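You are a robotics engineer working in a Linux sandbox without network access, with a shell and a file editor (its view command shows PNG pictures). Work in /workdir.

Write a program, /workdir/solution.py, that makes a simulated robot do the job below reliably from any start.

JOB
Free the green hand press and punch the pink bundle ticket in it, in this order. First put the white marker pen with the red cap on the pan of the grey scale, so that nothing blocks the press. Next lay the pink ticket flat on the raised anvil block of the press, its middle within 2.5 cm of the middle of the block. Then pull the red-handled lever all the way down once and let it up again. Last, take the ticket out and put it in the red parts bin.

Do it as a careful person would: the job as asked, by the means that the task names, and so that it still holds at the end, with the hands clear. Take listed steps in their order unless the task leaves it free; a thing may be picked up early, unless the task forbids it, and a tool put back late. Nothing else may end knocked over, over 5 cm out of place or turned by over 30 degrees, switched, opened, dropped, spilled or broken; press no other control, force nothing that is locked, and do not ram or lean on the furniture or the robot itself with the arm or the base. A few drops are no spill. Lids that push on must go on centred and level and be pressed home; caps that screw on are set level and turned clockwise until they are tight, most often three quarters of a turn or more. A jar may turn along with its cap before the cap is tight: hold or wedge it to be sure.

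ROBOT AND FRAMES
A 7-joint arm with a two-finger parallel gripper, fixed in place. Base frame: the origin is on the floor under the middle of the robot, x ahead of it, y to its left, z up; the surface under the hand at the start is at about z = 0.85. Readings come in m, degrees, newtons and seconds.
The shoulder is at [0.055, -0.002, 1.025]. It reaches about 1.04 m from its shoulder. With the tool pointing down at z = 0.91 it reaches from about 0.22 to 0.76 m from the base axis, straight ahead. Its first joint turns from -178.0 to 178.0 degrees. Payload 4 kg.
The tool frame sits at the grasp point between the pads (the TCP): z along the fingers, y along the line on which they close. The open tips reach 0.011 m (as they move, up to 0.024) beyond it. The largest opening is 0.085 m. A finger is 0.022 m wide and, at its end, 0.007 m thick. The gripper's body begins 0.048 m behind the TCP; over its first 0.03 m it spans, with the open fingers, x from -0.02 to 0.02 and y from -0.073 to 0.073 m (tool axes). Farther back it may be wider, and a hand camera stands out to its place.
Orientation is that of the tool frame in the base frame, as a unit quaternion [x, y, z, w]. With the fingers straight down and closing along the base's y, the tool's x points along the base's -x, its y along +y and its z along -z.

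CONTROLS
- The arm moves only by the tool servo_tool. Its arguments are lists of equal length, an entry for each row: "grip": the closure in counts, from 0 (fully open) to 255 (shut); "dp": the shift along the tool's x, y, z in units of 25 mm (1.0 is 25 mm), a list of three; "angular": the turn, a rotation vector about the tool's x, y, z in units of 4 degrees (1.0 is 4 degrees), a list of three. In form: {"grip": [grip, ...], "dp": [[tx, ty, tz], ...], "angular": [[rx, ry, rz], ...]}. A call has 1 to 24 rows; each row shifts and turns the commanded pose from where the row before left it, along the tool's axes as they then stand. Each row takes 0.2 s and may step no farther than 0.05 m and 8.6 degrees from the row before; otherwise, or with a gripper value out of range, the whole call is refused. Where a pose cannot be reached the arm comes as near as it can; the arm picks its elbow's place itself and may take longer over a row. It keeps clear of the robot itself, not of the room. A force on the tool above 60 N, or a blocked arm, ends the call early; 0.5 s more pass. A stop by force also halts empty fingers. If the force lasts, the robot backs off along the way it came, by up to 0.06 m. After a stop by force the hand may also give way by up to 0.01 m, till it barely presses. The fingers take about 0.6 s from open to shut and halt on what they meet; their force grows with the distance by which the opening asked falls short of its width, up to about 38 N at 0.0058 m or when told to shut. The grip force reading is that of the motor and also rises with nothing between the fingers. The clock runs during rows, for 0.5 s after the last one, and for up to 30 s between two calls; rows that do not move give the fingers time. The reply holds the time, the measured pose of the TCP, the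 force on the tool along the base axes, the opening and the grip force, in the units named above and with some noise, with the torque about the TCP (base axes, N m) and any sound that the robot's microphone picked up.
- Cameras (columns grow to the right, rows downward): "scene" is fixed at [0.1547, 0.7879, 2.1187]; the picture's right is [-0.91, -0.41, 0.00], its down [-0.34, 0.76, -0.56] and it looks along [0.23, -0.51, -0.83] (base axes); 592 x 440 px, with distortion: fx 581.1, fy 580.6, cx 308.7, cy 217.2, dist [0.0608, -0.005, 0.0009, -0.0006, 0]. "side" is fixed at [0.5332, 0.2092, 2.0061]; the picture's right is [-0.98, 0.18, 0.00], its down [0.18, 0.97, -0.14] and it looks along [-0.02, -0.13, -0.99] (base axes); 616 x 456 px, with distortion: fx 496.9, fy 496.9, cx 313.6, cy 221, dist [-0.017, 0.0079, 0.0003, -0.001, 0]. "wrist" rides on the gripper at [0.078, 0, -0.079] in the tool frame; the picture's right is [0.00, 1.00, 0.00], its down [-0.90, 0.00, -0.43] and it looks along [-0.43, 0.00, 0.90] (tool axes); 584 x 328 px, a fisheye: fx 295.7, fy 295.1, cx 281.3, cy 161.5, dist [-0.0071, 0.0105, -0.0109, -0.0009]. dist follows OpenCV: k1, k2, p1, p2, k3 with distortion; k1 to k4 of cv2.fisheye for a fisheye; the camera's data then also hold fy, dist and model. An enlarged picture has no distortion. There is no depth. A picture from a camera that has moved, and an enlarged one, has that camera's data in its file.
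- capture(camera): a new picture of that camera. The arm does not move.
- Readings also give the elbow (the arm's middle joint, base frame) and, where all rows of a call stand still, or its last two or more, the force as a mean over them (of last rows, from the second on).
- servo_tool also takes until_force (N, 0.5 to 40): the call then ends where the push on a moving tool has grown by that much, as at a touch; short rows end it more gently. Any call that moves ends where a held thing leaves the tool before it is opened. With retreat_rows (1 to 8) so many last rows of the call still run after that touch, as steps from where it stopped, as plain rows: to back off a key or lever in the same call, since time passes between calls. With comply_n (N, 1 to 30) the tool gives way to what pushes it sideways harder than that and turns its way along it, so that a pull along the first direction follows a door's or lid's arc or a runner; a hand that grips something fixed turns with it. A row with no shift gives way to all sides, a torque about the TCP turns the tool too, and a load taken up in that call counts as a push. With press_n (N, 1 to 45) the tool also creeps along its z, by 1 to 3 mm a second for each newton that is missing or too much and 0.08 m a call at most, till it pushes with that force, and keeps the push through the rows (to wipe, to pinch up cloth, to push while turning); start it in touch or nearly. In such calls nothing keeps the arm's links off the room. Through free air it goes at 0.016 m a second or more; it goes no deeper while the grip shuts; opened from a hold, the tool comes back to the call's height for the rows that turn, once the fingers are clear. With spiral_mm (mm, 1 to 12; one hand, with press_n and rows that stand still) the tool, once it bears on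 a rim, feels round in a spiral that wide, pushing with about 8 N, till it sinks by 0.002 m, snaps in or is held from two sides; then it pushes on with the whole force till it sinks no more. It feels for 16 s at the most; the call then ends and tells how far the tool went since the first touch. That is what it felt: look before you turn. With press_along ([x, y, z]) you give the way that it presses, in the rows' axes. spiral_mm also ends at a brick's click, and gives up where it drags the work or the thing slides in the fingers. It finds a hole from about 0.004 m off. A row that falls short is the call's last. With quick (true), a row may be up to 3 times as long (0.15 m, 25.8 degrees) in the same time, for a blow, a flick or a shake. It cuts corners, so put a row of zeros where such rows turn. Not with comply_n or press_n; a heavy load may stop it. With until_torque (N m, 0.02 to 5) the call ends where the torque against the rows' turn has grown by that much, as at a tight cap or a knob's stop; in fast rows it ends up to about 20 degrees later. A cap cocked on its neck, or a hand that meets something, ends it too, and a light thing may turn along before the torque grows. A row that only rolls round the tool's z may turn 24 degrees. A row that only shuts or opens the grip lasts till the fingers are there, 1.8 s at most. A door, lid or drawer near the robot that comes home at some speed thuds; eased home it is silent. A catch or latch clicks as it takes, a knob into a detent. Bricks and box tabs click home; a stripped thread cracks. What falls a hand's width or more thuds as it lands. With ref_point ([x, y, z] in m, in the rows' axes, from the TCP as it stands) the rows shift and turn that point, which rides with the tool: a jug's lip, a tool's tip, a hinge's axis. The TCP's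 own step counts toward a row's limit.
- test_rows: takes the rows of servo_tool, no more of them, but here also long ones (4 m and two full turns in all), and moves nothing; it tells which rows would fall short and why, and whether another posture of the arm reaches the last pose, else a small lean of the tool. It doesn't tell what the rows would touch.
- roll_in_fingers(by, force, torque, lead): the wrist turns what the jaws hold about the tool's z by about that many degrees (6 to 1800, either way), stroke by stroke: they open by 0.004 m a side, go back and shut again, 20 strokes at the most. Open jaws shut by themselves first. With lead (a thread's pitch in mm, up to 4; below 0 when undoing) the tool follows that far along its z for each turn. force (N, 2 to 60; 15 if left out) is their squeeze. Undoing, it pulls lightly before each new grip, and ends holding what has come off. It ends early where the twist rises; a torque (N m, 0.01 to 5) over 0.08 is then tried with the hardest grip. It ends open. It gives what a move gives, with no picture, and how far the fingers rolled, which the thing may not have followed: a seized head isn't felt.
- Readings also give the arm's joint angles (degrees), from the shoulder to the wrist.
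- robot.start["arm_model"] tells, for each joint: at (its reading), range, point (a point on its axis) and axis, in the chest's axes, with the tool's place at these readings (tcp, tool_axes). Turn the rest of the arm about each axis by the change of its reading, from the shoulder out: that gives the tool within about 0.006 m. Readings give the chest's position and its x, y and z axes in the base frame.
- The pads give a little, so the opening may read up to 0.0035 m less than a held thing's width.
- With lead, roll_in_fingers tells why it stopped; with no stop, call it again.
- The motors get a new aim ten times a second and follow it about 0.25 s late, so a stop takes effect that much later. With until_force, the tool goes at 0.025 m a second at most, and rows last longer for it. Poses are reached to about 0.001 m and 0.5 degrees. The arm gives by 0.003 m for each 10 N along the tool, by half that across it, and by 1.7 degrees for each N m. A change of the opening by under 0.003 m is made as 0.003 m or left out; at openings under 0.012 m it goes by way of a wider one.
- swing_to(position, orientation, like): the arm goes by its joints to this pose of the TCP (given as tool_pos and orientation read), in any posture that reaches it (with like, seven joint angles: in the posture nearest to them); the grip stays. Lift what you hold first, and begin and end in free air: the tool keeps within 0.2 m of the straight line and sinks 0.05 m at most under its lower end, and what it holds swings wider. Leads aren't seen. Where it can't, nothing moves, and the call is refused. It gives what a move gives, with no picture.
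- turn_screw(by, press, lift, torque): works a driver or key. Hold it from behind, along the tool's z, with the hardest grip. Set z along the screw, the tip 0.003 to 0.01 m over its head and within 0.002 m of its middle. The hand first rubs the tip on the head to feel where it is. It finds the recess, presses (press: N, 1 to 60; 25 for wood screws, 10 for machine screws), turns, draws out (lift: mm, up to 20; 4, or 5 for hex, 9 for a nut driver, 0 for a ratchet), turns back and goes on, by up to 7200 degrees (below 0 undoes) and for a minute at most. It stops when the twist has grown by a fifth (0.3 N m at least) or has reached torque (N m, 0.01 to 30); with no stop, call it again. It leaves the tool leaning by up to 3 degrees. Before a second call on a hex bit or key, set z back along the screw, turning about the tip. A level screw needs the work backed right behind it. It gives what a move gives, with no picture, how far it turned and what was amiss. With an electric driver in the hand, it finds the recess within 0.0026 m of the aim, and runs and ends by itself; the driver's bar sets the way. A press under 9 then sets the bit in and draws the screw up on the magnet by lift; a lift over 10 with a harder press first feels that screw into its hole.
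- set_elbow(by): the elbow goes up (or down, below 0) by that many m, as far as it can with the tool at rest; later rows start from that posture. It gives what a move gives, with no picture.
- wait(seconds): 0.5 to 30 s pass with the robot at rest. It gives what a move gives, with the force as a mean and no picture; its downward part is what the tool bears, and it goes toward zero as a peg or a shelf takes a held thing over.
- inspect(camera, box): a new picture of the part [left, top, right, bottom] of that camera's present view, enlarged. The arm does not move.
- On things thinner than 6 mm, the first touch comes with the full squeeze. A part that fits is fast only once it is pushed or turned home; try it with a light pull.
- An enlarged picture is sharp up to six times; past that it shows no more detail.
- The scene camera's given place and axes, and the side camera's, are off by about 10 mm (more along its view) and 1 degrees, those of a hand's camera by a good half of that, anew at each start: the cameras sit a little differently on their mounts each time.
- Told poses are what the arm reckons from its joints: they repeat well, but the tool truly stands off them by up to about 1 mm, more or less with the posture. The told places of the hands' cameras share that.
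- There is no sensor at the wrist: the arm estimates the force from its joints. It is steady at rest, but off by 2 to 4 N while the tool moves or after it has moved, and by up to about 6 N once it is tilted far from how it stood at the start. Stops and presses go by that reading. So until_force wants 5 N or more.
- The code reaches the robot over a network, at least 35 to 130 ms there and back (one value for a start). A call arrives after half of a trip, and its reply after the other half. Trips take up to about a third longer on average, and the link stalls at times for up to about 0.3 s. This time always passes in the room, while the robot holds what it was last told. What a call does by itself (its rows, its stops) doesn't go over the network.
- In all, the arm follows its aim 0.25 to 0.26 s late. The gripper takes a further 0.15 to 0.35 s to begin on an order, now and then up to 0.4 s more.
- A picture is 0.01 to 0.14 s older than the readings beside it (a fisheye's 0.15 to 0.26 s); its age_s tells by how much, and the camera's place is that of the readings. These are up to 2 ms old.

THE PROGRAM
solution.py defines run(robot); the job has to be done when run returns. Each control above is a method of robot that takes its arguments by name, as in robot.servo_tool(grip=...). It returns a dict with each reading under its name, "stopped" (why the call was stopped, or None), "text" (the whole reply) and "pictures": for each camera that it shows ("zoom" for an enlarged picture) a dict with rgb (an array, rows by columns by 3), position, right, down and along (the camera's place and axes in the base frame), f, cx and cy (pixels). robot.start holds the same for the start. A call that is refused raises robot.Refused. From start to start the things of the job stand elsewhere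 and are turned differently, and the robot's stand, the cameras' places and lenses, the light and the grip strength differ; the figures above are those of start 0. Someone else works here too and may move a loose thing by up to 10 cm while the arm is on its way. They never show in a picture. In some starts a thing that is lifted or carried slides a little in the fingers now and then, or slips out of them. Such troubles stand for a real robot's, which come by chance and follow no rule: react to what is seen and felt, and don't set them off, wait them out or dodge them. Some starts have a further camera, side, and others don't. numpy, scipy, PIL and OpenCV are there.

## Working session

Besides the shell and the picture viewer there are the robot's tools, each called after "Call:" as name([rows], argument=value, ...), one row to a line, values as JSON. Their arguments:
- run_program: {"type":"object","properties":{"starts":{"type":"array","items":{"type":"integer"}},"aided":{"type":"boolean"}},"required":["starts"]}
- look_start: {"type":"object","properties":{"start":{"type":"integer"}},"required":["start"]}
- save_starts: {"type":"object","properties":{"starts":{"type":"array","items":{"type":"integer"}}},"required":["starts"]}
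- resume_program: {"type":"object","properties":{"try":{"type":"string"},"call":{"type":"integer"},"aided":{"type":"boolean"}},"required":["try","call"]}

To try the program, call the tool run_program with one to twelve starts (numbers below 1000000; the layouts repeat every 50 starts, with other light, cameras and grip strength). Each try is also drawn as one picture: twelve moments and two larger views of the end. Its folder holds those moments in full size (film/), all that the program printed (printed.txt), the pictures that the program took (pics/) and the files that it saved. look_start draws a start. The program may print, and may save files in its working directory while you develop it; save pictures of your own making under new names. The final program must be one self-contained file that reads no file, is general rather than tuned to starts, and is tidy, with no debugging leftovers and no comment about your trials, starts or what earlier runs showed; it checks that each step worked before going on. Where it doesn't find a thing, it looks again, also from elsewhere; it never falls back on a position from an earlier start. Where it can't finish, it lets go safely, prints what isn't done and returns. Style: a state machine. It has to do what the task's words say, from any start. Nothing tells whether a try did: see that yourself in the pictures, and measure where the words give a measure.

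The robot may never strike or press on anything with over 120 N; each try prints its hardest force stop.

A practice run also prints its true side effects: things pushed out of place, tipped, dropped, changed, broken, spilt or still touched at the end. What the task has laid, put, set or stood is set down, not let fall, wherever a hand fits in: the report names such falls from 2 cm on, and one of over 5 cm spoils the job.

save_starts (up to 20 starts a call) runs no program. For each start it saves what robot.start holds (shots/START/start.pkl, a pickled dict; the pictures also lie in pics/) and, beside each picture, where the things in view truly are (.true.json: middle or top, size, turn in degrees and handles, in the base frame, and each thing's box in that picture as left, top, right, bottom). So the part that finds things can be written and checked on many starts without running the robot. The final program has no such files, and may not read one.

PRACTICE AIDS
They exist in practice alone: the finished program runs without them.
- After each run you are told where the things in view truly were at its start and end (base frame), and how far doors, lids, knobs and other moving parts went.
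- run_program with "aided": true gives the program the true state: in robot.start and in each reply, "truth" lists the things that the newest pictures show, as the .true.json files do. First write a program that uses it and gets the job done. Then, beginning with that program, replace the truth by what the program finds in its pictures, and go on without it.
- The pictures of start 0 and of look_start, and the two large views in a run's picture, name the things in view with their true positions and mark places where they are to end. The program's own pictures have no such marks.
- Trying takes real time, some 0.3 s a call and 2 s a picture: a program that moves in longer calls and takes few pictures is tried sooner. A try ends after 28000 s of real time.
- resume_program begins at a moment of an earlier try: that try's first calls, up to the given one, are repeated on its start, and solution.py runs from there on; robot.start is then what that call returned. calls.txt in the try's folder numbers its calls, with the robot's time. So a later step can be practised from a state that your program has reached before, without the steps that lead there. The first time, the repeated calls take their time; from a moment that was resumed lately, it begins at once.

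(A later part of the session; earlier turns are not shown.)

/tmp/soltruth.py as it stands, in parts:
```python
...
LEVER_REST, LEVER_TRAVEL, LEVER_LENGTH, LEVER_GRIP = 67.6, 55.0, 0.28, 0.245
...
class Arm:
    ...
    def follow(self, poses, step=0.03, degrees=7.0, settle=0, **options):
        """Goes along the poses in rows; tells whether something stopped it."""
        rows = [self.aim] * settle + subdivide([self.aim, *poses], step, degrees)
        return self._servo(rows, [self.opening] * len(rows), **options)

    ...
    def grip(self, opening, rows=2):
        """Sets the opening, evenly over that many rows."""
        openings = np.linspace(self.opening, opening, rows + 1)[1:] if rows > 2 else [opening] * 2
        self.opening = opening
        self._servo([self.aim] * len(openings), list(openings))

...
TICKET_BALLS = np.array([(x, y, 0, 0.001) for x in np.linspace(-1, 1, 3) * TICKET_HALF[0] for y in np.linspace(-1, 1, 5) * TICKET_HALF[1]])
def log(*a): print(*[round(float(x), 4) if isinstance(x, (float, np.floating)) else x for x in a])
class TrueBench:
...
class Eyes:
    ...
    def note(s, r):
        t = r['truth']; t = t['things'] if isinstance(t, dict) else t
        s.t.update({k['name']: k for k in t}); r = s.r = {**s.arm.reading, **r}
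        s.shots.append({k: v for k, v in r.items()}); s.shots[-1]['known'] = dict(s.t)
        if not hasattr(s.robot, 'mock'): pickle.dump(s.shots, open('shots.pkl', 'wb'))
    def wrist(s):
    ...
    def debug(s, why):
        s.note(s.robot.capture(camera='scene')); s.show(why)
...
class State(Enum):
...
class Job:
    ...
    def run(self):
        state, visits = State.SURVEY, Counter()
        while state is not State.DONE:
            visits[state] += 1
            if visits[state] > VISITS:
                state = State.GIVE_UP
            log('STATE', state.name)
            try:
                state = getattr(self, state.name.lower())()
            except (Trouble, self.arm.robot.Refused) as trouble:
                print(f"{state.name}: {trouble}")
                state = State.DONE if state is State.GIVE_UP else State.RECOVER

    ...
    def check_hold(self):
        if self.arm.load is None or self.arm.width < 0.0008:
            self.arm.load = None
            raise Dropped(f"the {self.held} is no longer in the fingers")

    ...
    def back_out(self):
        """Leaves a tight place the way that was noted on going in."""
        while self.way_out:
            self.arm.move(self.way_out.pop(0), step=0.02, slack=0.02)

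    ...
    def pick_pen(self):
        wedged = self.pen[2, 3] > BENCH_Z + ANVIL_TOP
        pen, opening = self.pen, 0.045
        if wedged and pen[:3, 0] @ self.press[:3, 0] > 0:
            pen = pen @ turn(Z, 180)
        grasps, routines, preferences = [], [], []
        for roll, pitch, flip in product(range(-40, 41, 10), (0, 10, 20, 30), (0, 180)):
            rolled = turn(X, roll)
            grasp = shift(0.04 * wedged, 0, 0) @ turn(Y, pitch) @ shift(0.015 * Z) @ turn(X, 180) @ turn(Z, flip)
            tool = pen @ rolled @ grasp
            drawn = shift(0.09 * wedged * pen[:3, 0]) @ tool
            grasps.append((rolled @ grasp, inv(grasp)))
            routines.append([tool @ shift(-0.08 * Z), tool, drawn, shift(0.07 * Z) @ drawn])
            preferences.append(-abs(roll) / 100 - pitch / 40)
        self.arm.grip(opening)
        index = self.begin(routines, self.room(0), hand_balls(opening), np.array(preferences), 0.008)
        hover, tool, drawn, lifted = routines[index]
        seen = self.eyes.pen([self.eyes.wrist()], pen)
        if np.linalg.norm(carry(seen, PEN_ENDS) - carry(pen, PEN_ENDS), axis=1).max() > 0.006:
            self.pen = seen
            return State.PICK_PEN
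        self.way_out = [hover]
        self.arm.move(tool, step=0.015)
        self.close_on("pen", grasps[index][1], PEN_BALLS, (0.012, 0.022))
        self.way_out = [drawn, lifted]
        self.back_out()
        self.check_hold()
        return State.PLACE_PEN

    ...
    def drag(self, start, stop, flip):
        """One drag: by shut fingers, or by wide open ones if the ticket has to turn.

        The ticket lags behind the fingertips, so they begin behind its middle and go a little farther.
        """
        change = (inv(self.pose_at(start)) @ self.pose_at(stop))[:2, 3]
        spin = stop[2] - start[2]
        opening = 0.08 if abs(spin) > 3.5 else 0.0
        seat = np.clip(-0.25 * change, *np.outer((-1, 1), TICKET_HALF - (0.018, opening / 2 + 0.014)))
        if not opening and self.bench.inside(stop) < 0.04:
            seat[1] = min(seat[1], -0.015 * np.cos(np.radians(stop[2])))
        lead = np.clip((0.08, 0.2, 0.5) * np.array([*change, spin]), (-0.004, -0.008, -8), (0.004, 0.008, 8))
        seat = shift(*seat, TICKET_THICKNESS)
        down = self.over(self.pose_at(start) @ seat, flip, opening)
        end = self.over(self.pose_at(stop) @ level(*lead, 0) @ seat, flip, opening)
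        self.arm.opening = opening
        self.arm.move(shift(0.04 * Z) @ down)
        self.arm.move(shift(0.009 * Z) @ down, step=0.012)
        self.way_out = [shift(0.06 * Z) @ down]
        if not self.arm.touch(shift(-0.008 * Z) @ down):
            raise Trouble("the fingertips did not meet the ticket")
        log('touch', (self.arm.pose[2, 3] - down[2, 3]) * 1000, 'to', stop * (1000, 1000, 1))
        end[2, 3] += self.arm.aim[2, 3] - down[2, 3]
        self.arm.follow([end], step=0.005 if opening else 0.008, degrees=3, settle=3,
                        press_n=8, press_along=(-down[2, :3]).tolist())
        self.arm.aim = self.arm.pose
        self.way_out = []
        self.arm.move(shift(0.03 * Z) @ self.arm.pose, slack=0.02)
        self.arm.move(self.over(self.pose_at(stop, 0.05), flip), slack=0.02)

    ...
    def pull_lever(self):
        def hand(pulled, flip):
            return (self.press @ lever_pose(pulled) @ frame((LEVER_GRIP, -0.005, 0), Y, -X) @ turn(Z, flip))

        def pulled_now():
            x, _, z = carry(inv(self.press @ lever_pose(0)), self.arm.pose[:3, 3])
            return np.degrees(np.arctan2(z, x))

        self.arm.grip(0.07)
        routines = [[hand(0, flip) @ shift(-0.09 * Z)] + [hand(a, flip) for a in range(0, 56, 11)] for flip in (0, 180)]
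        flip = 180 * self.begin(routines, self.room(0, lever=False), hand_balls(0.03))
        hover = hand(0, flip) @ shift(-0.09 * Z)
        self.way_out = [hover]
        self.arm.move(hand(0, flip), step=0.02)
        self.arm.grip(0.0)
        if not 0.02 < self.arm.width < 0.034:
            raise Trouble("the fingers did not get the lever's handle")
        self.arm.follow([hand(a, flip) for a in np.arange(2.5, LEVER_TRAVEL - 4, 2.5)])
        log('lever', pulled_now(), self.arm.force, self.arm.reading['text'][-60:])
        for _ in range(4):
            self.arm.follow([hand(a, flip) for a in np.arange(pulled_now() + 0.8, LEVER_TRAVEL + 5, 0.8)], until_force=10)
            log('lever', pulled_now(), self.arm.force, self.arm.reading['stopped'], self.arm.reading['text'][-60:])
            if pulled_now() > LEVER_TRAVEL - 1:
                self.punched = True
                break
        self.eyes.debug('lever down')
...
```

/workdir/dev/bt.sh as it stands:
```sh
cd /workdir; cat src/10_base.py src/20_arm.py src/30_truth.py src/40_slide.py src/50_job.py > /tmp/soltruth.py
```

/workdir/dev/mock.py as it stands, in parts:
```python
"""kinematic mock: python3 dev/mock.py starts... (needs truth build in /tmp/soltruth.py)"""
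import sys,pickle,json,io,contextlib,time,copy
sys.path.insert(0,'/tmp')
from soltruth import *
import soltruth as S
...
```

```bash
cd /workdir; sed -n 28,70p runs/006_start0/printed.txt | cut -c1-170; grep -n "servo_tool\|swing" runs/011_start4/calls.txt | sed -n 120,160p | tr '\n' ';'
```

```text
move t 97.2 p [0.4194, 0.3246, 1.0386] err [ 0.5 -0.4  0.1] F [3.4, 0.2, 8.4] w 0.027 ff 38.2 q [-13.6, 43.9, -22.1, 123.0, 91.3, -74.7, 47.3]  
   TRUE snap press lever [-74.   0. 132.] None None None -14.9
move t 98.7 p [0.4029, 0.3247, 0.9992] err [ 0.4 -0.3  0.1] F [3.4, 1.2, 9.9] w 0.027 ff 37.8 q [-13.1, 49.7, -21.3, 125.6, 91.2, -73.7, 65.6]  
   TRUE snap press lever [-82.   0. 111.] None None None -5.0
move t 100.0 p [0.4002, 0.3247, 0.9906] err [ 0.2 -0.3 -0.3] F [3.0, -1.0, 9.7] w 0.027 ff 38.1 q [-13.1, 51.3, -21.2, 126.3, 90.6, -73.5, 70.1]  

   TRUE bundle ticket [-20.  12.  41.] 90.0 0 [0.89, 0.892] None
   TRUE snap press lever [-83.   0. 106.] None None None -2.8
move t 101.1 p [0.3983, 0.3247, 0.9827] err [ 0.4 -0.3  0.1] F [2.8, -1.4, 9.9] w 0.027 ff 37.6 q [-13.0, 52.6, -21.0, 126.5, 90.5, -73.4, 73.6]  ['heard: thud']

   TRUE bundle ticket [-20.  12.  41.] 90.0 0 [0.89, 0.892] None
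   TRUE snap press lever [-84.   0. 102.] None None None -0.9
move t 102.0 p [0.3972, 0.3247, 0.9788] err [ 0.3 -0.3  0.4] F [4.0, -1.0, 11.2] w 0.027 ff 37.6 q [-12.9, 53.3, -20.9, 126.6, 90.5, -73.3, 75.3]  

   TRUE bundle ticket [-20.  12.  41.] 90.0 0 [0.89, 0.892] None
   TRUE snap press lever [-85.   0. 100.] None None None 0.0
move t 102.9 p [0.3973, 0.3248, 0.9787] err [ 1.3 -0.2  4.4] F [5.3, -3.1, 21.4] w 0.0274 ff 38.1 q [-13.0, 53.8, -21.0, 126.8, 90.2, -73.6, 76.5]  

   TRUE bundle ticket [-20.  12.  41.] 90.0 0 [0.89, 0.892] None
   TRUE snap press lever [-85.   0. 100.] None None None 0.0
move t 104.0 p [0.398, 0.3253, 0.9784] err [2.8 0.3 8.3] F [10.8, -4.5, 40.2] w 0.0281 ff 37.9 q [-12.4, 54.1, -20.3, 126.1, 90.6, -74.6, 78.3]  
t: 104.0
tool_pos: [0.398, 0.3253, 0.9784]
orientation: [0.06, 0.698, 0.71, -0.063]
wrist_force: [10.8, -4.5, 40.2]
torque: [-0.54, 1.21, 0.18]
grip_width: 0.0281
finger_force: 37.9
joint angles: [-12.4, 54.1, -20.3, 126.1, 90.6, -74.6, 78.3]
elbow: [0.391, -0.0781, 1.2732]
joints allow a turn about the tool's z of: [250.0, -90.0]
chest position: [-0.0002, -0.0006, 1.0249]
chest axes: [[1.0, 0.0, 0.0002], [0.0, 1.0, 0.0005], [-0.0002, -0.0005, 1.0]]
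   TRUE bundle ticket [-20.  12.  41.] 90.0 0 [0.89, 0.892] None
   TRUE snap press lever [-85.   0. 100.] None None None 0.0
move t 109.2 p [0.5343, 0.325, 1.1475] err [-8.3  0.  -4. ] F [-6.3, -14.0, 18.9] w 0.0258 ff 37.7 q [-11.9, 38.1, -21.5, 96.1, 97.4, -76.9, -25.9]  
   TRUE bundle ticket [-20.  12.  41.] 90.0 0 [0.89, 0.892] None
   TRUE snap press lever [-14.   0. 193.] None None None -52.7
grip t 111.8 p [0.5356, 0.3247, 1.1477] err None F [2.2, 0.6, 2.4] w 0.0851 ff 0.0 q [-12.1, 38.1, -21.5, 95.9, 97.5, -77.0, -26.8]  
move t 113.1 p [0.5431, 0.2312, 1.1428] err [ 0.5  6.2 -8.7] F [1.9, 0.6, 1.3] w 0.0851 ff 0.1 q [-21.2, 39.2, -18.8, 94.5, 103.3, -86.3, -24.5]  
   TRUE bundle ticket [-20.  12.  41.] 90.0 0 [0.89, 0.892] None
   TRUE snap press lever [ -9.   0. 196.] None None None -55.0
139:139 218.1 s servo_tool;140:140 219.7 s servo_tool;141:141 220.8 s servo_tool;143:143 222.5 s servo_tool;144:144 223.8 s servo_tool;145:145 225.0 s servo_tool;146:146 228.1 s servo_tool;147:147 229.3 s servo_tool;148:148 230.1 s servo_tool;149:149 231.7 s servo_tool;150:150 233.1 s servo_tool;151:151 235.9 s swing_to;152:152 238.6 s swing_to;153:153 241.1 s swing_to;154:154 243.8 s swing_to;156:156 245.2 s servo_tool;157:157 248.9 s swing_to;158:158 251.9 s swing_to;159:159 254.9 s swing_to;160:160 257.8 s swing_to;161:161 260.8 s swing_to;162:162 262.4 s servo_tool;163:163 264.2 s servo_tool;164:164 268.7 s servo_tool;165:165 271.8 s servo_tool;166:166 273.3 s servo_tool;167:167 274.9 s servo_tool;168:168 276.4 s servo_tool;170:170 281.1 s servo_tool;171:171 282.6 s servo_tool;172:172 284.2 s servo_tool;173:173 285.0 s servo_tool;174:174 286.4 s servo_tool;175:175 289.3 s swing_to;176:176 291.6 s swing_to;177:177 294.0 s swing_to;178:178 296.4 s swing_to;179:179 298.4 s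 swing_to;180:180 300.5 s swing_to;182:182 301.9 s servo_tool;183:183 305.3 s swing_to;
```

```bash
cd /workdir; python3 - <<'E'
p='/workdir/src/50_job.py'; s=open(p).read()
a=s.index("        self.arm.follow([hand(a, flip) for a in np.arange(2.5"); b=s.index("        self.arm.grip(0.07)\n        self.back_out()")
s=s[:a]+'''        stopped = self.arm.follow([hand(a, flip) for a in np.arange(2.5, LEVER_TRAVEL, 2.5)])
        asked = LEVER_TRAVEL - 2.5
        while not stopped and asked < LEVER_TRAVEL + 10:
            before = pulled_now()
            asked += max(1.0, LEVER_TRAVEL - 1 - before)
            stopped = self.arm.follow([hand(asked, flip)], step=0.008)
            log('lever', asked, pulled_now(), self.arm.force, self.arm.reading['stopped'], 'thud' in self.arm.reading['text'])
            if before > LEVER_TRAVEL - 1.5 and pulled_now() - before < 0.4:
                break
        self.punched = pulled_now() > LEVER_TRAVEL - 3
        self.eyes.debug('lever down')
        self.arm.follow([hand(a, flip) for a in np.linspace(pulled_now(), 0, 22)])
        log('lever up', pulled_now(), self.arm.force)
'''+s[b:]
s=s.replace("np.clip((0.08, 0.2, 0.5) * np.array([*change, spin]), (-0.004, -0.008, -8), (0.004, 0.008, 8))","np.clip((0.1, 0.1, 0.3) * np.array([*change, spin]), (-0.003, -0.003, -8), (0.003, 0.003, 8))")
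s=s.replace("""print(f"{state.name}: {trouble}")""","""print(f"{state.name}: {trouble}"); log('TROUBLE', trouble)""")
s=s.replace("""        self.check_hold()
        return State.PLACE_PEN""","""        self.eyes.debug('pen lifted')
        self.check_hold()
        return State.PLACE_PEN""")
open(p,'w').write(s)
p='/workdir/src/30_truth.py'; s=open(p).read()
s=s.replace("def log(*a): print(*[round(float(x), 4) if isinstance(x, (float, np.floating)) else x for x in a])","""import sys
LOG = None if 'mock' in sys.argv[0] or sys.argv[0].startswith('/tmp') else open('log.txt', 'w')
def log(*a): print(*[round(float(x), 4) if isinstance(x, (float, np.floating)) else x for x in a], file=LOG, flush=True)""")
s=s.replace("if not hasattr(s.robot, 'mock'): pickle.dump(s.shots, open('shots.pkl', 'wb'))","if not hasattr(s.robot, 'mock'): pickle.dump(s.shots[-1], open('shots.pkl', 'ab'))")
s=s.replace("s.shots[-1]['known'] = dict(s.t)","s.shots[-1]['known'] = dict(s.t); s.shots[-1]['why'] = sys._getframe(2).f_code.co_name + '/' + sys._getframe(3).f_code.co_name")
open(p,'w').write(s)
E
sh dev/bt.sh; python3 dev/mock.py 3; cp /tmp/soltruth.py solution.py
```

```text
3 t 266 calls 133 swings 52 pics 23 drags 4 margin 10 cpu 9 [] 0
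```

Call:
run_program(starts=[1,2,3,7,11,16,18,23,26,28], aided=true)

```text
start 1: the program ran to its end; ended at 229 s after 130 calls; force stops 0; side effects: none; picture: runs/012_start1/film.png
truly, at the start (base frame, m): marker pen middle [0.523, 0.379, 0.907], turned 1.0 degrees; bench scale pan top [0.394, 0.02, 0.868], turned -90.0 degrees; bundle ticket middle [0.299, 0.308, 0.851], turned 90.0 degrees; snap press anvil top [0.541, 0.38, 0.89], turned -90.0 degrees; snap press lever middle [0.532, 0.38, 1.046], turned to -55.0 degrees (shut -55.0, open 0.0); packed bin middle [0.613, -0.03, 0.912], turned 90.0 degrees; bench scale middle [0.376, 0.02, 0.859], turned -90.0 degrees; bench scale tare button middle [0.29, -0.035, 0.869], slid to -0.0 (shut 0.0, open 0.002); zero key middle [0.562, 0.156, 0.897], slid to -0.0 (shut 0.0, open 0.005); sealer arm middle [0.556, -0.286, 0.985], turned to -16.0 degrees (shut -16.0, open 0.0); poly bag middle [0.349, -0.24, 0.85], its own corners [[0.276, -0.19, 0.85], [0.276, -0.29, 0.851], [0.416, -0.29, 0.85], [0.416, -0.19, 0.85]], 100% lying open; leather tab middle [0.376, 0.22, 0.852], turned -90.0 degrees; count key middle [0.562, 0.199, 0.897], slid to -0.0 (shut 0.0, open 0.005); tally counter middle [0.556, 0.18, 0.871], turned -90.0 degrees; bag sealer middle [0.556, -0.32, 0.9], turned -90.0 degrees
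truly, at the end (base frame, m): 
truly, parts that move: snap press lever turns from -55 (shut) to 0 (open) degrees: -55 at the start, -55 to 0 on the way, -55 at the end; bench scale tare button slides from 0 (shut) to 2 (open) mm: -0 at the start, -0 to -0 on the way, -0 at the end; zero key slides from 0 (shut) to 5 (open) mm: -0 at the start, -0 to -0 on the way, -0 at the end; sealer arm turns from -16 (shut) to 0 (open) degrees: -16 at the start, -16 to -16 on the way, -16 at the end; count key slides from 0 (shut) to 5 (open) mm: -0 at the start, -0 to -0 on the way, -0 at the end; second left drawer unit drawer slides from 0 (shut) to 475 (open) mm: 0 at the start, 0 to 0 on the way, 0 at the end

start 2: the program ran to its end; ended at 232 s after 126 calls; force stops 0; side effects: none; picture: runs/012_start2/film.png
truly, at the start (base frame, m): marker pen middle [0.638, -0.173, 0.907], turned -44.0 degrees; bench scale pan top [0.293, -0.335, 0.868], turned -135.0 degrees; bundle ticket middle [0.44, 0.021, 0.851], turned 45.0 degrees; snap press anvil top [0.651, -0.185, 0.89], turned -135.0 degrees; snap press lever middle [0.645, -0.178, 1.046], turned to -55.0 degrees (shut -55.0, open 0.0); packed bin middle [0.412, -0.525, 0.912], turned 45.0 degrees; leather tab middle [0.421, -0.181, 0.852], turned -135.0 degrees; bench scale middle [0.28, -0.322, 0.859], turned -135.0 degrees
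truly, at the end (base frame, m): marker pen middle [0.291, -0.335, 0.876], turned -90.0 degrees; bench scale pan top [0.293, -0.335, 0.868], turned -135.0 degrees; bundle ticket middle [0.402, -0.543, 0.855], turned 139.0 degrees; snap press anvil top [0.651, -0.185, 0.89], turned -135.0 degrees; snap press lever middle [0.645, -0.178, 1.046], turned to -55.0 degrees (shut -55.0, open 0.0); packed bin middle [0.412, -0.526, 0.913], turned 45.0 degrees; zero key middle [0.508, -0.358, 0.897], slid to -0.0 (shut 0.0, open 0.005); count key middle [0.538, -0.327, 0.897], slid to -0.0 (shut 0.0, open 0.005); tally counter middle [0.52, -0.337, 0.871], turned -135.0 degrees; bench scale middle [0.28, -0.322, 0.859], turned -135.0 degrees; sealer arm middle [0.191, -0.666, 0.985], turned to -16.0 degrees (shut -16.0, open 0.0); parts scoop middle [0.634, -0.478, 0.871], turned -135.0 degrees; bench scale tare button middle [0.18, -0.301, 0.869], slid to -0.0 (shut 0.0, open 0.002); leather tab middle [0.421, -0.181, 0.852], turned -135.0 degrees; bag sealer middle [0.167, -0.69, 0.9], turned -135.0 degrees; poly bag middle [0.077, -0.487, 0.85], its own corners [[0.061, -0.4, 0.85], [-0.01, -0.471, 0.851], [0.089, -0.57, 0.85], [0.16, -0.499, 0.85]], 100% lying open
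truly, parts that move: snap press lever turns from -55 (shut) to 0 (open) degrees: -55 at the start, -55 to 0 on the way, -55 at the end; bench scale tare button slides from 0 (shut) to 2 (open) mm: -0 at the start, -0 to -0 on the way, -0 at the end; count key slides from 0 (shut) to 5 (open) mm: -0 at the start, -0 to -0 on the way, -0 at the end; zero key slides from 0 (shut) to 5 (open) mm: -0 at the start, -0 to -0 on the way, -0 at the end; top left drawer unit drawer slides from 0 (shut) to 475 (open) mm: 0 at the start, 0 to 0 on the way, 0 at the end; sealer arm turns from -16 (shut) to 0 (open) degrees: -16 at the start, -16 to -16 on the way, -16 at the end; second left drawer unit drawer slides from 0 (shut) to 475 (open) mm: 0 at the start, 0 to 0 on the way, 0 at the end

start 3: the program ran to its end; ended at 251 s after 136 calls; force stops 0; side effects: none; picture: runs/012_start3/film.png
truly, at the start (base frame, m): marker pen middle [0.523, 0.379, 0.907], turned 1.0 degrees; bench scale pan top [0.394, 0.02, 0.868], turned -90.0 degrees; bundle ticket middle [0.305, 0.281, 0.851], turned 90.0 degrees; snap press anvil top [0.541, 0.38, 0.89], turned -90.0 degrees; snap press lever middle [0.532, 0.38, 1.046], turned to -55.0 degrees (shut -55.0, open 0.0); packed bin middle [0.74, -0.207, 0.912], turned 176.0 degrees; bench scale middle [0.376, 0.02, 0.859], turned -90.0 degrees; bench scale tare button middle [0.29, -0.035, 0.869], slid to -0.0 (shut 0.0, open 0.002); sealer arm middle [0.556, -0.286, 0.985], turned to -16.0 degrees (shut -16.0, open 0.0); poly bag middle [0.349, -0.24, 0.85], its own corners [[0.276, -0.19, 0.85], [0.276, -0.29, 0.851], [0.416, -0.29, 0.85], [0.416, -0.19, 0.85]], 100% lying open; zero key middle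 [0.562, 0.156, 0.897], slid to -0.0 (shut 0.0, open 0.005); leather tab middle [0.376, 0.22, 0.852], turned -90.0 degrees; count key middle [0.562, 0.199, 0.897], slid to -0.0 (shut 0.0, open 0.005); tally counter middle [0.556, 0.18, 0.871], turned -90.0 degrees; bag sealer middle [0.556, -0.32, 0.9], turned -90.0 degrees; poly bag middle [0.349, -0.365, 0.85], its own corners [[0.276, -0.315, 0.85], [0.276, -0.415, 0.851], [0.416, -0.415, 0.85], [0.416, -0.315, 0.85]], 100% lying open
truly, at the end (base frame, m): 
truly, parts that move: snap press lever turns from -55 (shut) to 0 (open) degrees: -55 at the start, -55 to -0 on the way, -55 at the end; bench scale tare button slides from 0 (shut) to 2 (open) mm: -0 at the start, -0 to -0 on the way, -0 at the end; sealer arm turns from -16 (shut) to 0 (open) degrees: -16 at the start, -16 to -16 on the way, -16 at the end; zero key slides from 0 (shut) to 5 (open) mm: -0 at the start, -0 to -0 on the way, -0 at the end; count key slides from 0 (shut) to 5 (open) mm: -0 at the start, -0 to -0 on the way, -0 at the end; second left drawer unit drawer slides from 0 (shut) to 475 (open) mm: 0 at the start, 0 to 0 on the way, 0 at the end

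start 7: the program ran to its end; ended at 246 s after 136 calls; force stops 0; side effects: none; picture: runs/012_start7/film.png
truly, at the start (base frame, m): marker pen middle [0.429, -0.473, 0.907], turned -89.0 degrees; bench scale pan top [0.07, -0.344, 0.868], turned 180.0 degrees; bundle ticket middle [0.306, -0.209, 0.851], turned 0.0 degrees; snap press anvil top [0.43, -0.491, 0.89], turned 180.0 degrees; snap press lever middle [0.43, -0.482, 1.046], turned to -55.0 degrees (shut -55.0, open 0.0); packed bin middle [0.02, -0.563, 0.912], turned 0.0 degrees; leather tab middle [0.27, -0.326, 0.852], turned -180.0 degrees
truly, at the end (base frame, m): marker pen middle [0.071, -0.344, 0.876], turned -135.0 degrees; bench scale pan top [0.07, -0.344, 0.868], turned -180.0 degrees; bundle ticket middle [-0.002, -0.564, 0.855], turned 93.0 degrees; snap press anvil top [0.43, -0.491, 0.89], turned 180.0 degrees; snap press lever middle [0.43, -0.482, 1.046], turned to -55.0 degrees (shut -55.0, open 0.0); packed bin middle [0.02, -0.563, 0.913], turned 0.0 degrees; zero key middle [0.206, -0.512, 0.897], slid to -0.0 (shut 0.0, open 0.005); count key middle [0.249, -0.512, 0.897], slid to -0.0 (shut 0.0, open 0.005); tally counter middle [0.23, -0.506, 0.871], turned 180.0 degrees; bench scale middle [0.07, -0.326, 0.859], turned -180.0 degrees; sealer arm middle [-0.236, -0.506, 0.985], turned to -16.0 degrees (shut -16.0, open 0.0); parts scoop middle [0.21, -0.686, 0.871], turned 180.0 degrees; bench scale tare button middle [0.015, -0.24, 0.869], slid to -0.0 (shut 0.0, open 0.002); leather tab middle [0.27, -0.326, 0.852], turned -180.0 degrees; bag sealer middle [-0.27, -0.506, 0.9], turned 180.0 degrees; poly bag middle [-0.19, -0.299, 0.85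], its own corners [[-0.14, -0.226, 0.85], [-0.24, -0.226, 0.851], [-0.24, -0.366, 0.85], [-0.14, -0.366, 0.85]], 100% lying open
truly, parts that move: snap press lever turns from -55 (shut) to 0 (open) degrees: -55 at the start, -55 to 0 on the way, -55 at the end; count key slides from 0 (shut) to 5 (open) mm: -0 at the start, -0 to -0 on the way, -0 at the end; zero key slides from 0 (shut) to 5 (open) mm: -0 at the start, -0 to -0 on the way, -0 at the end; top left drawer unit drawer slides from 0 (shut) to 475 (open) mm: 0 at the start, 0 to 0 on the way, 0 at the end; bench scale tare button slides from 0 (shut) to 2 (open) mm: -0 at the start, -0 to -0 on the way, -0 at the end; sealer arm turns from -16 (shut) to 0 (open) degrees: -16 at the start, -16 to -16 on the way, -16 at the end; second left drawer unit drawer slides from 0 (shut) to 475 (open) mm: 0 at the start, 0 to 0 on the way, 0 at the end

start 11: the program ran to its end; ended at 312 s after 191 calls; force stops 0; side effects: none; picture: runs/012_start11/film.png
truly, at the start (base frame, m): marker pen middle [0.523, 0.329, 0.907], turned 1.0 degrees; bench scale pan top [0.394, -0.03, 0.868], turned -90.0 degrees; bundle ticket middle [0.453, 0.164, 0.851], turned 90.0 degrees; snap press anvil top [0.541, 0.33, 0.89], turned -90.0 degrees; snap press lever middle [0.532, 0.33, 1.046], turned to -55.0 degrees (shut -55.0, open 0.0); packed bin middle [0.708, -0.258, 0.912], turned -5.0 degrees; sealer arm middle [0.556, -0.336, 0.985], turned to -16.0 degrees (shut -16.0, open 0.0); bench scale middle [0.376, -0.03, 0.859], turned -90.0 degrees; zero key middle [0.562, 0.106, 0.897], slid to -0.0 (shut 0.0, open 0.005); bench scale tare button middle [0.29, -0.085, 0.869],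 slid to -0.0 (shut 0.0, open 0.002); count key middle [0.562, 0.149, 0.897], slid to -0.0 (shut 0.0, open 0.005); tally counter middle [0.556, 0.13, 0.871], turned -90.0 degrees; poly bag middle [0.349, -0.29, 0.85], its own corners [[0.276, -0.24, 0.85], [0.276, -0.34, 0.851], [0.416, -0.34, 0.85], [0.416, -0.24, 0.85]], 100% lying open; bag sealer middle [0.556, -0.37, 0.9], turned -90.0 degrees; leather tab middle [0.376, 0.17, 0.852], turned -90.0 degrees; parts scoop middle [0.736, 0.11, 0.871], turned -90.0 degrees
truly, at the end (base frame, m): marker pen middle [0.394, -0.029, 0.876], turned -134.0 degrees; bench scale pan top [0.394, -0.03, 0.868], turned -90.0 degrees; bundle ticket middle [0.736, -0.262, 0.855], turned 83.0 degrees; snap press anvil top [0.541, 0.33, 0.89], turned -90.0 degrees; snap press lever middle [0.532, 0.33, 1.046], turned to -55.0 degrees (shut -55.0, open 0.0); packed bin middle [0.709, -0.258, 0.913], turned -5.0 degrees; sealer arm middle [0.556, -0.336, 0.985], turned to -16.0 degrees (shut -16.0, open 0.0); bag sealer middle [0.556, -0.37, 0.9], turned -90.0 degrees; bag sealer plug middle [0.838, -0.51, 1.01], turned -90.0 degrees; zero key middle [0.562, 0.106, 0.897], slid to -0.0 (shut 0.0, open 0.005); bag sealer cord middle [0.748, -0.5, 0.878]; parts scoop middle [0.736, 0.11, 0.871], turned -90.0 degrees; bench scale middle [0.376, -0.03, 0.859], turned -90.0 degrees; count key middle [0.562, 0.149, 0.897], slid to -0.0 (shut 0.0, open 0.005); poly bag middle [0.349, -0.29, 0.85], its own corners [[0.276, -0.24, 0.85], [0.276, -0.34, 0.851], [0.416, -0.34, 0.85], [0.416, -0.24, 0.85]], 100% lying open; tally counter middle [0.556, 0.13, 0.871], turned -90.0 degrees
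truly, parts that move: snap press lever turns from -55 (shut) to 0 (open) degrees: -55 at the start, -55 to 0 on the way, -55 at the end; sealer arm turns from -16 (shut) to 0 (open) degrees: -16 at the start, -16 to -16 on the way, -16 at the end; zero key slides from 0 (shut) to 5 (open) mm: -0 at the start, -0 to -0 on the way, -0 at the end; bench scale tare button slides from 0 (shut) to 2 (open) mm: -0 at the start, -0 to -0 on the way, -0 at the end; count key slides from 0 (shut) to 5 (open) mm: -0 at the start, -0 to -0 on the way, -0 at the end; top left drawer unit drawer slides from 0 (shut) to 475 (open) mm: 0 at the start, 0 to 0 on the way, 0 at the end; third left drawer unit drawer slides from 0 (shut) to 475 (open) mm: -0 at the start, -0 to -0 on the way, -0 at the end

start 16: the program ran to its end; ended at 223 s after 122 calls; force stops 0; side effects: none; picture: runs/012_start16/film.png
truly, at the start (base frame, m): marker pen middle [0.579, -0.523, 0.907], turned -89.0 degrees; bench scale pan top [0.22, -0.394, 0.868], turned 180.0 degrees; bundle ticket middle [0.65, -0.351, 0.851], turned 0.0 degrees; snap press anvil top [0.58, -0.541, 0.89], turned 180.0 degrees; snap press lever middle [0.58, -0.532, 1.046], turned to -55.0 degrees (shut -55.0, open 0.0); packed bin middle [0.029, -0.73, 0.912], turned 84.0 degrees
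truly, at the end (base frame, m): marker pen middle [0.221, -0.393, 0.878], turned -135.0 degrees; bench scale pan top [0.22, -0.394, 0.868], turned -180.0 degrees; bundle ticket middle [0.03, -0.753, 0.855], turned 177.0 degrees; snap press anvil top [0.58, -0.541, 0.89], turned 180.0 degrees; snap press lever middle [0.58, -0.532, 1.046], turned to -55.0 degrees (shut -55.0, open 0.0); packed bin middle [0.029, -0.73, 0.913], turned 84.0 degrees; sealer arm middle [-0.086, -0.556, 0.985], turned to -16.0 degrees (shut -16.0, open 0.0); bag sealer middle [-0.12, -0.556, 0.9], turned 180.0 degrees; bag sealer plug middle [-0.26, -0.838, 1.01], turned -180.0 degrees; bag sealer cord middle [-0.25, -0.748, 0.878]; poly bag middle [-0.04, -0.349, 0.85], its own corners [[0.01, -0.276, 0.85], [-0.09, -0.276, 0.851], [-0.09, -0.416, 0.85], [0.01, -0.416, 0.85]], 100% lying open
truly, parts that move: snap press lever turns from -55 (shut) to 0 (open) degrees: -55 at the start, -55 to -0 on the way, -55 at the end; count key slides from 0 (shut) to 5 (open) mm: -0 at the start, -0 to -0 on the way, -0 at the end; zero key slides from 0 (shut) to 5 (open) mm: -0 at the start, -0 to -0 on the way, -0 at the end; top left drawer unit drawer slides from 0 (shut) to 475 (open) mm: 0 at the start, 0 to 0 on the way, 0 at the end; bench scale tare button slides from 0 (shut) to 2 (open) mm: -0 at the start, -0 to -0 on the way, -0 at the end; second left drawer unit drawer slides from 0 (shut) to 475 (open) mm: 0 at the start, 0 to 0 on the way, 0 at the end; sealer arm turns from -16 (shut) to 0 (open) degrees: -16 at the start, -16 to -16 on the way, -16 at the end

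start 18: the program ran to its end; ended at 246 s after 127 calls; force stops 0; side effects: none; picture: runs/012_start18/film.png
truly, at the start (base frame, m): marker pen middle [0.523, 0.329, 0.907], turned 1.0 degrees; bench scale pan top [0.394, -0.03, 0.868], turned -90.0 degrees; bundle ticket middle [0.243, 0.4, 0.851], turned 90.0 degrees; snap press anvil top [0.541, 0.33, 0.89], turned -90.0 degrees; snap press lever middle [0.532, 0.33, 1.046], turned to -55.0 degrees (shut -55.0, open 0.0); packed bin middle [0.613, -0.08, 0.912], turned 90.0 degrees; bench scale middle [0.376, -0.03, 0.859], turned -90.0 degrees; bench scale tare button middle [0.29, -0.085, 0.869], slid to -0.0 (shut 0.0, open 0.002); zero key middle [0.562, 0.106, 0.897], slid to -0.0 (shut 0.0, open 0.005); leather tab middle [0.376, 0.17, 0.852], turned -90.0 degrees; count key middle [0.562, 0.149, 0.897], slid to -0.0 (shut 0.0, open 0.005); tally counter middle [0.556, 0.13, 0.871], turned -90.0 degrees; poly bag middle [0.349, -0.29, 0.85], its own corners [[0.276, -0.24, 0.85], [0.276, -0.34, 0.851], [0.416, -0.34, 0.85], [0.416, -0.24, 0.85]], 100% lying open; sealer arm middle [0.556, -0.336, 0.985], turned to -16.0 degrees (shut -16.0, open 0.0)
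truly, at the end (base frame, m): marker pen middle [0.392, -0.03, 0.876], turned -45.0 degrees; bench scale pan top [0.394, -0.03, 0.868], turned -90.0 degrees; bundle ticket middle [0.609, -0.1, 0.855], turned -180.0 degrees; snap press anvil top [0.541, 0.33, 0.89], turned -90.0 degrees; snap press lever middle [0.532, 0.33, 1.046], turned to -55.0 degrees (shut -55.0, open 0.0); packed bin middle [0.614, -0.081, 0.913], turned 90.0 degrees; zero key middle [0.562, 0.106, 0.897], slid to -0.0 (shut 0.0, open 0.005); count key middle [0.562, 0.149, 0.897], slid to -0.0 (shut 0.0, open 0.005); tally counter middle [0.556, 0.13, 0.871], turned -90.0 degrees; bench scale middle [0.376, -0.03, 0.859], turned -90.0 degrees; sealer arm middle [0.556, -0.336, 0.985], turned to -16.0 degrees (shut -16.0, open 0.0); parts scoop middle [0.736, 0.11, 0.871], turned -90.0 degrees; bench scale tare button middle [0.29, -0.085, 0.869], slid to -0.0 (shut 0.0, open 0.002); leather tab middle [0.376, 0.17, 0.852], turned -90.0 degrees; bag sealer middle [0.556, -0.37, 0.9], turned -90.0 degrees; poly bag middle [0.349, -0.29, 0.85], its own corners [[0.276, -0.24, 0.85], [0.276, -0.34, 0.851], [0.416, -0.34, 0.85], [0.416, -0.24, 0.85]], 100% lying open
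truly, parts that move: snap press lever turns from -55 (shut) to 0 (open) degrees: -55 at the start, -55 to 0 on the way, -55 at the end; bench scale tare button slides from 0 (shut) to 2 (open) mm: -0 at the start, -0 to -0 on the way, -0 at the end; zero key slides from 0 (shut) to 5 (open) mm: -0 at the start, -0 to -0 on the way, -0 at the end; count key slides from 0 (shut) to 5 (open) mm: -0 at the start, -0 to -0 on the way, -0 at the end; sealer arm turns from -16 (shut) to 0 (open) degrees: -16 at the start, -16 to -16 on the way, -16 at the end; second left drawer unit drawer slides from 0 (shut) to 475 (open) mm: 0 at the start, 0 to 0 on the way, 0 at the end; top left drawer unit drawer slides from 0 (shut) to 475 (open) mm: 0 at the start, 0 to 0 on the way, 0 at the end

start 23: the program ran to its end; ended at 243 s after 148 calls; force stops 0; side effects: none; picture: runs/012_start23/film.png
truly, at the start (base frame, m): marker pen middle [0.429, -0.473, 0.907], turned -89.0 degrees; bench scale pan top [0.07, -0.344, 0.868], turned 180.0 degrees; bundle ticket middle [0.351, -0.256, 0.851], turned 0.0 degrees; snap press anvil top [0.43, -0.491, 0.89], turned 180.0 degrees; snap press lever middle [0.43, -0.482, 1.046], turned to -55.0 degrees (shut -55.0, open 0.0); packed bin middle [0.039, -0.55, 0.912], turned -94.0 degrees; leather tab middle [0.27, -0.326, 0.852], turned -180.0 degrees
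truly, at the end (base frame, m): marker pen middle [0.069, -0.341, 0.876], turned -136.0 degrees; bench scale pan top [0.07, -0.344, 0.868], turned 180.0 degrees; bundle ticket middle [0.086, -0.537, 0.855], turned 176.0 degrees; snap press anvil top [0.43, -0.491, 0.89], turned 180.0 degrees; snap press lever middle [0.43, -0.482, 1.046], turned to -55.0 degrees (shut -55.0, open 0.0); packed bin middle [0.039, -0.55, 0.913], turned -94.0 degrees; zero key middle [0.206, -0.512, 0.897], slid to -0.0 (shut 0.0, open 0.005); count key middle [0.249, -0.512, 0.897], slid to -0.0 (shut 0.0, open 0.005); tally counter middle [0.23, -0.506, 0.871], turned 180.0 degrees; bench scale middle [0.07, -0.326, 0.859], turned 180.0 degrees; parts scoop middle [0.21, -0.686, 0.871], turned 180.0 degrees; leather tab middle [0.27, -0.326, 0.852], turned -180.0 degrees; top left drawer unit drawer middle [0.199, -0.413, 0.729], slid to 0.0 (shut 0.0, open 0.475); bench scale tare button middle [0.015, -0.24, 0.869], slid to -0.0 (shut 0.0, open 0.002); sealer arm middle [-0.236, -0.506, 0.985], turned to -16.0 degrees (shut -16.0, open 0.0); bag sealer middle [-0.27, -0.506, 0.9], turned 180.0 degrees
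truly, parts that move: snap press lever turns from -55 (shut) to 0 (open) degrees: -55 at the start, -55 to 0 on the way, -55 at the end; count key slides from 0 (shut) to 5 (open) mm: -0 at the start, -0 to -0 on the way, -0 at the end; zero key slides from 0 (shut) to 5 (open) mm: -0 at the start, -0 to -0 on the way, -0 at the end; top left drawer unit drawer slides from 0 (shut) to 475 (open) mm: 0 at the start, 0 to 0 on the way, 0 at the end; bench scale tare button slides from 0 (shut) to 2 (open) mm: -0 at the start, -0 to -0 on the way, -0 at the end; second left drawer unit drawer slides from 0 (shut) to 475 (open) mm: 0 at the start, 0 to 0 on the way, 0 at the end; sealer arm turns from -16 (shut) to 0 (open) degrees: -16 at the start, -16 to -16 on the way, -16 at the end
BIN_TICKET: it slipped out of the fingers
SLIDE_TICKET: there is no room for the hand
RECOVER: -1 is not a number from 0 to 255
RECOVER: -1 is not a number from 0 to 255
RECOVER: -1 is not a number from 0 to 255
RECOVER: -1 is not a number from 0 to 255
RECOVER: -1 is not a number from 0 to 255
RECOVER: -1 is not a number from 0 to 255
RECOVER: -1 is not a number from 0 to 255
RECOVER: -1 is not a number from 0 to 255
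RECOVER: -1 is not a number from 0 to 255
RECOVER: -1 is not a number from 0 to 255
RECOVER: -1 is not a number from 0 to 255
not done

start 26: the program ran to its end; ended at 232 s after 124 calls; force stops 0; side effects: none; picture: runs/012_start26/film.png
truly, at the start (base frame, m): marker pen middle [0.523, 0.379, 0.907], turned 1.0 degrees; bench scale pan top [0.394, 0.02, 0.868], turned -90.0 degrees; bundle ticket middle [0.35, 0.448, 0.851], turned 90.0 degrees; snap press anvil top [0.541, 0.38, 0.89], turned -90.0 degrees; snap press lever middle [0.532, 0.38, 1.046], turned to -55.0 degrees (shut -55.0, open 0.0); packed bin middle [0.732, -0.089, 0.912], turned 90.0 degrees; bench scale middle [0.376, 0.02, 0.859], turned -90.0 degrees; bench scale tare button middle [0.29, -0.035, 0.869], slid to -0.0 (shut 0.0, open 0.002); zero key middle [0.562, 0.156, 0.897], slid to -0.0 (shut 0.0, open 0.005); sealer arm middle [0.556, -0.286, 0.985], turned to -16.0 degrees (shut -16.0, open 0.0); poly bag middle [0.349, -0.24, 0.85], its own corners [[0.276, -0.19, 0.85], [0.276, -0.29, 0.851], [0.416, -0.29, 0.85], [0.416, -0.19, 0.85]], 100% lying open; leather tab middle [0.376, 0.22, 0.852], turned -90.0 degrees; count key middle [0.562, 0.199, 0.897], slid to -0.0 (shut 0.0, open 0.005); tally counter middle [0.556, 0.18, 0.871], turned -90.0 degrees; bag sealer middle [0.556, -0.32, 0.9], turned -90.0 degrees
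truly, at the end (base frame, m): marker pen middle [0.394, 0.022, 0.878], turned -136.0 degrees; bench scale pan top [0.394, 0.02, 0.868], turned -90.0 degrees; bundle ticket middle [0.753, -0.113, 0.855], turned -177.0 degrees; snap press anvil top [0.541, 0.38, 0.89], turned -90.0 degrees; snap press lever middle [0.532, 0.38, 1.046], turned to -55.0 degrees (shut -55.0, open 0.0); packed bin middle [0.732, -0.09, 0.913], turned 90.0 degrees; sealer arm middle [0.556, -0.286, 0.985], turned to -16.0 degrees (shut -16.0, open 0.0); zero key middle [0.562, 0.156, 0.897], slid to -0.0 (shut 0.0, open 0.005); parts scoop middle [0.736, 0.16, 0.871], turned -90.0 degrees; count key middle [0.562, 0.199, 0.897], slid to -0.0 (shut 0.0, open 0.005); tally counter middle [0.556, 0.18, 0.871], turned -90.0 degrees; bag sealer middle [0.556, -0.32, 0.9], turned -90.0 degrees; bench scale middle [0.376, 0.02, 0.859], turned -90.0 degrees; bench scale tare button middle [0.29, -0.035, 0.869], slid to -0.0 (shut 0.0, open 0.002)
truly, parts that move: snap press lever turns from -55 (shut) to 0 (open) degrees: -55 at the start, -55 to 0 on the way, -55 at the end; bench scale tare button slides from 0 (shut) to 2 (open) mm: -0 at the start, -0 to -0 on the way, -0 at the end; zero key slides from 0 (shut) to 5 (open) mm: -0 at the start, -0 to -0 on the way, -0 at the end; sealer arm turns from -16 (shut) to 0 (open) degrees: -16 at the start, -16 to -16 on the way, -16 at the end; count key slides from 0 (shut) to 5 (open) mm: -0 at the start, -0 to -0 on the way, -0 at the end

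start 28: the program ran to its end; ended at 326 s after 194 calls; force stops 0; side effects: none; picture: runs/012_start28/film.png
truly, at the start (base frame, m): marker pen middle [0.523, 0.429, 0.907], turned 1.0 degrees; bench scale pan top [0.394, 0.07, 0.868], turned -90.0 degrees; bundle ticket middle [0.451, 0.251, 0.851], turned 90.0 degrees; snap press anvil top [0.541, 0.43, 0.89], turned -90.0 degrees; snap press lever middle [0.532, 0.43, 1.046], turned to -55.0 degrees (shut -55.0, open 0.0); packed bin middle [0.747, -0.119, 0.912], turned -4.0 degrees; bench scale tare button middle [0.29, 0.015, 0.869], slid to -0.0 (shut 0.0, open 0.002); bench scale middle [0.376, 0.07, 0.859], turned -90.0 degrees; sealer arm middle [0.556, -0.236, 0.985], turned to -16.0 degrees (shut -16.0, open 0.0); poly bag middle [0.349, -0.19, 0.85], its own corners [[0.276, -0.14, 0.85], [0.276, -0.24, 0.851], [0.416, -0.24, 0.85], [0.416, -0.14, 0.85]], 100% lying open; zero key middle [0.562, 0.206, 0.897], slid to -0.0 (shut 0.0, open 0.005); leather tab middle [0.376, 0.27, 0.852], turned -90.0 degrees; count key middle [0.562, 0.249, 0.897], slid to -0.0 (shut 0.0, open 0.005); tally counter middle [0.556, 0.23, 0.871], turned -90.0 degrees; bag sealer middle [0.556, -0.27, 0.9], turned -90.0 degrees; poly bag middle [0.349, -0.315, 0.85], its own corners [[0.276, -0.265, 0.85], [0.276, -0.365, 0.851], [0.416, -0.365, 0.85], [0.416, -0.265, 0.85]], 100% lying open
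truly, at the end (base frame, m): 
truly, parts that move: snap press lever turns from -55 (shut) to 0 (open) degrees: -55 at the start, -55 to 0 on the way, -55 at the end; bench scale tare button slides from 0 (shut) to 2 (open) mm: -0 at the start, -0 to -0 on the way, -0 at the end; sealer arm turns from -16 (shut) to 0 (open) degrees: -16 at the start, -16 to -16 on the way, -16 at the end; zero key slides from 0 (shut) to 5 (open) mm: -0 at the start, -0 to -0 on the way, -0 at the end; count key slides from 0 (shut) to 5 (open) mm: -0 at the start, -0 to -0 on the way, -0 at the end
```

```bash
cd /workdir; for s in 1 2 3 7 11 16 18 23 26 28; do echo "== $s"; grep -E "TRUE|TROUBLE|bin touch|pen down" runs/012_start$s/log.txt | python3 -c "
import sys,re
last={}
for l in sys.stdin:
    if 'TRUE' not in l:
        print('   ',l.strip()[:80]); continue
    t=re.search(r' t ([\d.]+)',l).group(1); why=l.split(' t ')[0][7:]
    out=[]
    for m in re.finditer(r'(pen|ticket|bin|scale|tab) \[([^\]]*)\] (-?\d+)/(\d+)( hand \[[^\]]*\])?',l):
        n=m.group(1); v=[int(x) for x in m.group(2).split()]
        if m.group(5) and v[2]>10: out.append(n+m.group(5)+' tilt '+m.group(4))
        elif n in last and n in('bin','scale','tab') and max(abs(a-b) for a,b in zip(v,last[n]))>3: out.append('MOVED %s %s->%s'%(n,last[n],v))
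        last[n]=v
    if out: print('   ',t,why,out)
"; grep "slide seen" runs/012_start$s/log.txt | head -1;  done 2>&1 | cut -c1-130 | grep -v "TROUBLE -1"
```

```text
== 1
    43.4 pen lifted ['pen hand [35.   0.8 34. ] tilt 13']
    48.1 wrist ['pen hand [35.2  1.2 34.1] tilt 29']
    56.0 wrist ['pen hand [34.4  1.1 34. ] tilt 29']
    pen down at 0.0045
    128.3 before lay ['ticket hand [54.5  0.1 42.5] tilt 15']
    206.8 before bin ['ticket hand [54.8 -0.5 43.4] tilt 15']
    216.9 wrist ['ticket hand [55.  -0.2 43. ] tilt 90']
    219.6 wrist ['ticket hand [54.6 -0.1 43.7] tilt 110']
    bin touch -0.0042
slide seen [-242.  -72.    0.] expected [-242.  -72.    0.]
== 2
    52.7 pen lifted ['pen hand [35.8  1.  35.9] tilt 13']
    57.2 wrist ['pen hand [35.3  1.  35.6] tilt 33']
    59.0 wrist ['pen hand [35.5  1.5 36.7] tilt 35']
    pen down at 0.0045
    124.8 before lay ['ticket hand [55.4 -0.8 41.9] tilt 15']
    210.4 before bin ['ticket hand [55.2 -0.9 42.5] tilt 15']
    bin touch -0.0101
slide seen [-294.9   -3.5    0. ] expected [-294.9   -3.5    0. ]
== 3
    45.9 pen lifted ['pen hand [34.9  1.4 34.6] tilt 12']
    50.0 wrist ['pen hand [35.6  0.8 34.9] tilt 30']
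    60.2 wrist ['pen hand [35.3  1.2 35.3] tilt 30']
    pen down at 0.0044
    137.2 before lay ['ticket hand [55.9 -0.6 43.5] tilt 15']
    223.1 before bin ['ticket hand [56.4 -0.5 42.5] tilt 15']
    234.1 wrist ['ticket hand [56.4 -1.3 43.2] tilt 90']
    239.7 wrist ['ticket hand [56.7 -0.4 42.5] tilt 110']
    bin touch -0.0041
slide seen [-236.  -99.    0.] expected [-236.  -99.    0.]
== 7
    46.7 pen lifted ['pen hand [35.3 -0.5 36. ] tilt 13']
    51.4 wrist ['pen hand [35.4  0.2 35.9] tilt 32']
    53.1 wrist ['pen hand [34.7  0.5 36. ] tilt 32']
    pen down at 0.0045
    138.4 before lay ['ticket hand [54.5  0.3 42.8] tilt 15']
    222.4 before bin ['ticket hand [55.1  0.  43.8] tilt 15']
    232.8 wrist ['ticket hand [55.8 -1.3 46. ] tilt 90']
    235.2 wrist ['ticket hand [56.1 -1.8 46.4] tilt 110']
    bin touch -0.0059
slide seen [-282. -124.    0.] expected [-282. -124.    0.]
== 11
    52.5 pen lifted ['pen hand [34.4  1.2 35.2] tilt 13']
    58.7 wrist ['pen hand [35.   1.5 35.1] tilt 31']
    69.5 wrist ['pen hand [33.5  1.6 37.6] tilt 37']
    pen down at 0.0046
    200.3 before lay ['ticket hand [56.  -1.  42.9] tilt 15']
    285.2 before bin ['ticket hand [54.6 -0.8 52.2] tilt 15']
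    296.9 wrist ['ticket hand [52.1 -1.7 54.4] tilt 75']
    301.5 wrist ['ticket hand [52.6 -1.5 54.5] tilt 70']
    bin touch -0.0064
slide seen [ -88. -166.    0.] expected [ -88. -166.    0.]
== 16
    42.6 pen lifted ['pen hand [34.1  0.5 35.7] tilt 14']
    46.2 wrist ['pen hand [34.   1.2 35.6] tilt 34']
    51.5 wrist ['pen hand [33.7  0.6 35.4] tilt 34']
    pen down at 0.0043
    106.4 before lay ['ticket hand [55.9 -0.6 44.3] tilt 15']
    195.8 before bin ['ticket hand [55.3 -0.5 43.3] tilt 15']
    206.8 wrist ['ticket hand [55.6 -1.  52.4] tilt 90']
    213.8 wrist ['ticket hand [55.6 -1.  52. ] tilt 110']
    bin touch -0.0084
slide seen [-190.   70.    0.] expected [-190.   70.    0.]
== 18
    54.2 pen lifted ['pen hand [35.7  1.6 34.5] tilt 13']
    60.7 wrist ['pen hand [35.1  1.4 34.8] tilt 33']
    68.9 wrist ['pen hand [34.5  1.4 35.7] tilt 35']
    pen down at 0.0047
    135.6 before lay ['ticket hand [56.3 -1.1 44.9] tilt 15']
    223.3 before bin ['ticket hand [55.5 -0.  42.1] tilt 15']
    233.2 wrist ['ticket hand [53.  -0.8 47.6] tilt 90']
    235.3 wrist ['ticket hand [51.5 -0.7 49.9] tilt 110']
    bin touch -0.014
slide seen [-298.   70.    0.] expected [-298.   70.    0.]
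== 23
    54.4 pen lifted ['pen hand [35.6  2.  34.5] tilt 14']
    59.5 wrist ['pen hand [35.4  1.6 34.8] tilt 34']
    61.2 wrist ['pen hand [36.1  1.6 34.7] tilt 33']
    pen down at 0.0043
    129.6 before lay ['ticket hand [54.1 -0.6 43.7] tilt 15']
    208.7 before bin ['ticket hand [54.8 -1.2 43.3] tilt 15']
    TROUBLE it slipped out of the fingers
    TROUBLE there is no room for the hand
slide seen [-235.  -79.    0.] expected [-235.  -79.    0.]
== 26
    45.9 pen lifted ['pen hand [35.1  1.2 33.2] tilt 13']
    50.0 wrist ['pen hand [33.9  1.4 33.4] tilt 34']
    60.3 wrist ['pen hand [34.   1.4 34.8] tilt 33']
    pen down at 0.0042
    122.7 before lay ['ticket hand [55.4 -1.3 42.8] tilt 15']
    207.8 before bin ['ticket hand [55.8 -0.5 42.6] tilt 15']
    217.6 wrist ['ticket hand [56.2 -0.8 54.5] tilt 91']
    222.2 wrist ['ticket hand [56.9 -1.3 55.5] tilt 110']
    bin touch -0.0065
slide seen [-191.   68.    0.] expected [-191.   68.    0.]
== 28
    46.0 pen lifted ['pen hand [35.4  1.  35.1] tilt 11']
    50.1 wrist ['pen hand [36.2  0.8 34.4] tilt 30']
    58.7 wrist ['pen hand [36.9  1.2 34. ] tilt 30']
    pen down at 0.0044
    198.8 before lay ['ticket hand [54.  -0.4 43.7] tilt 15']
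    294.7 before bin ['ticket hand [54.1 -0.5 43.3] tilt 15']
    306.6 wrist ['ticket hand [54.6 -1.6 44.3] tilt 90']
    313.3 wrist ['ticket hand [55.6 -0.6 43.8] tilt 110']
    bin touch -0.0058
slide seen [ -90. -179.    0.] expected [ -90. -179.    0.]
```

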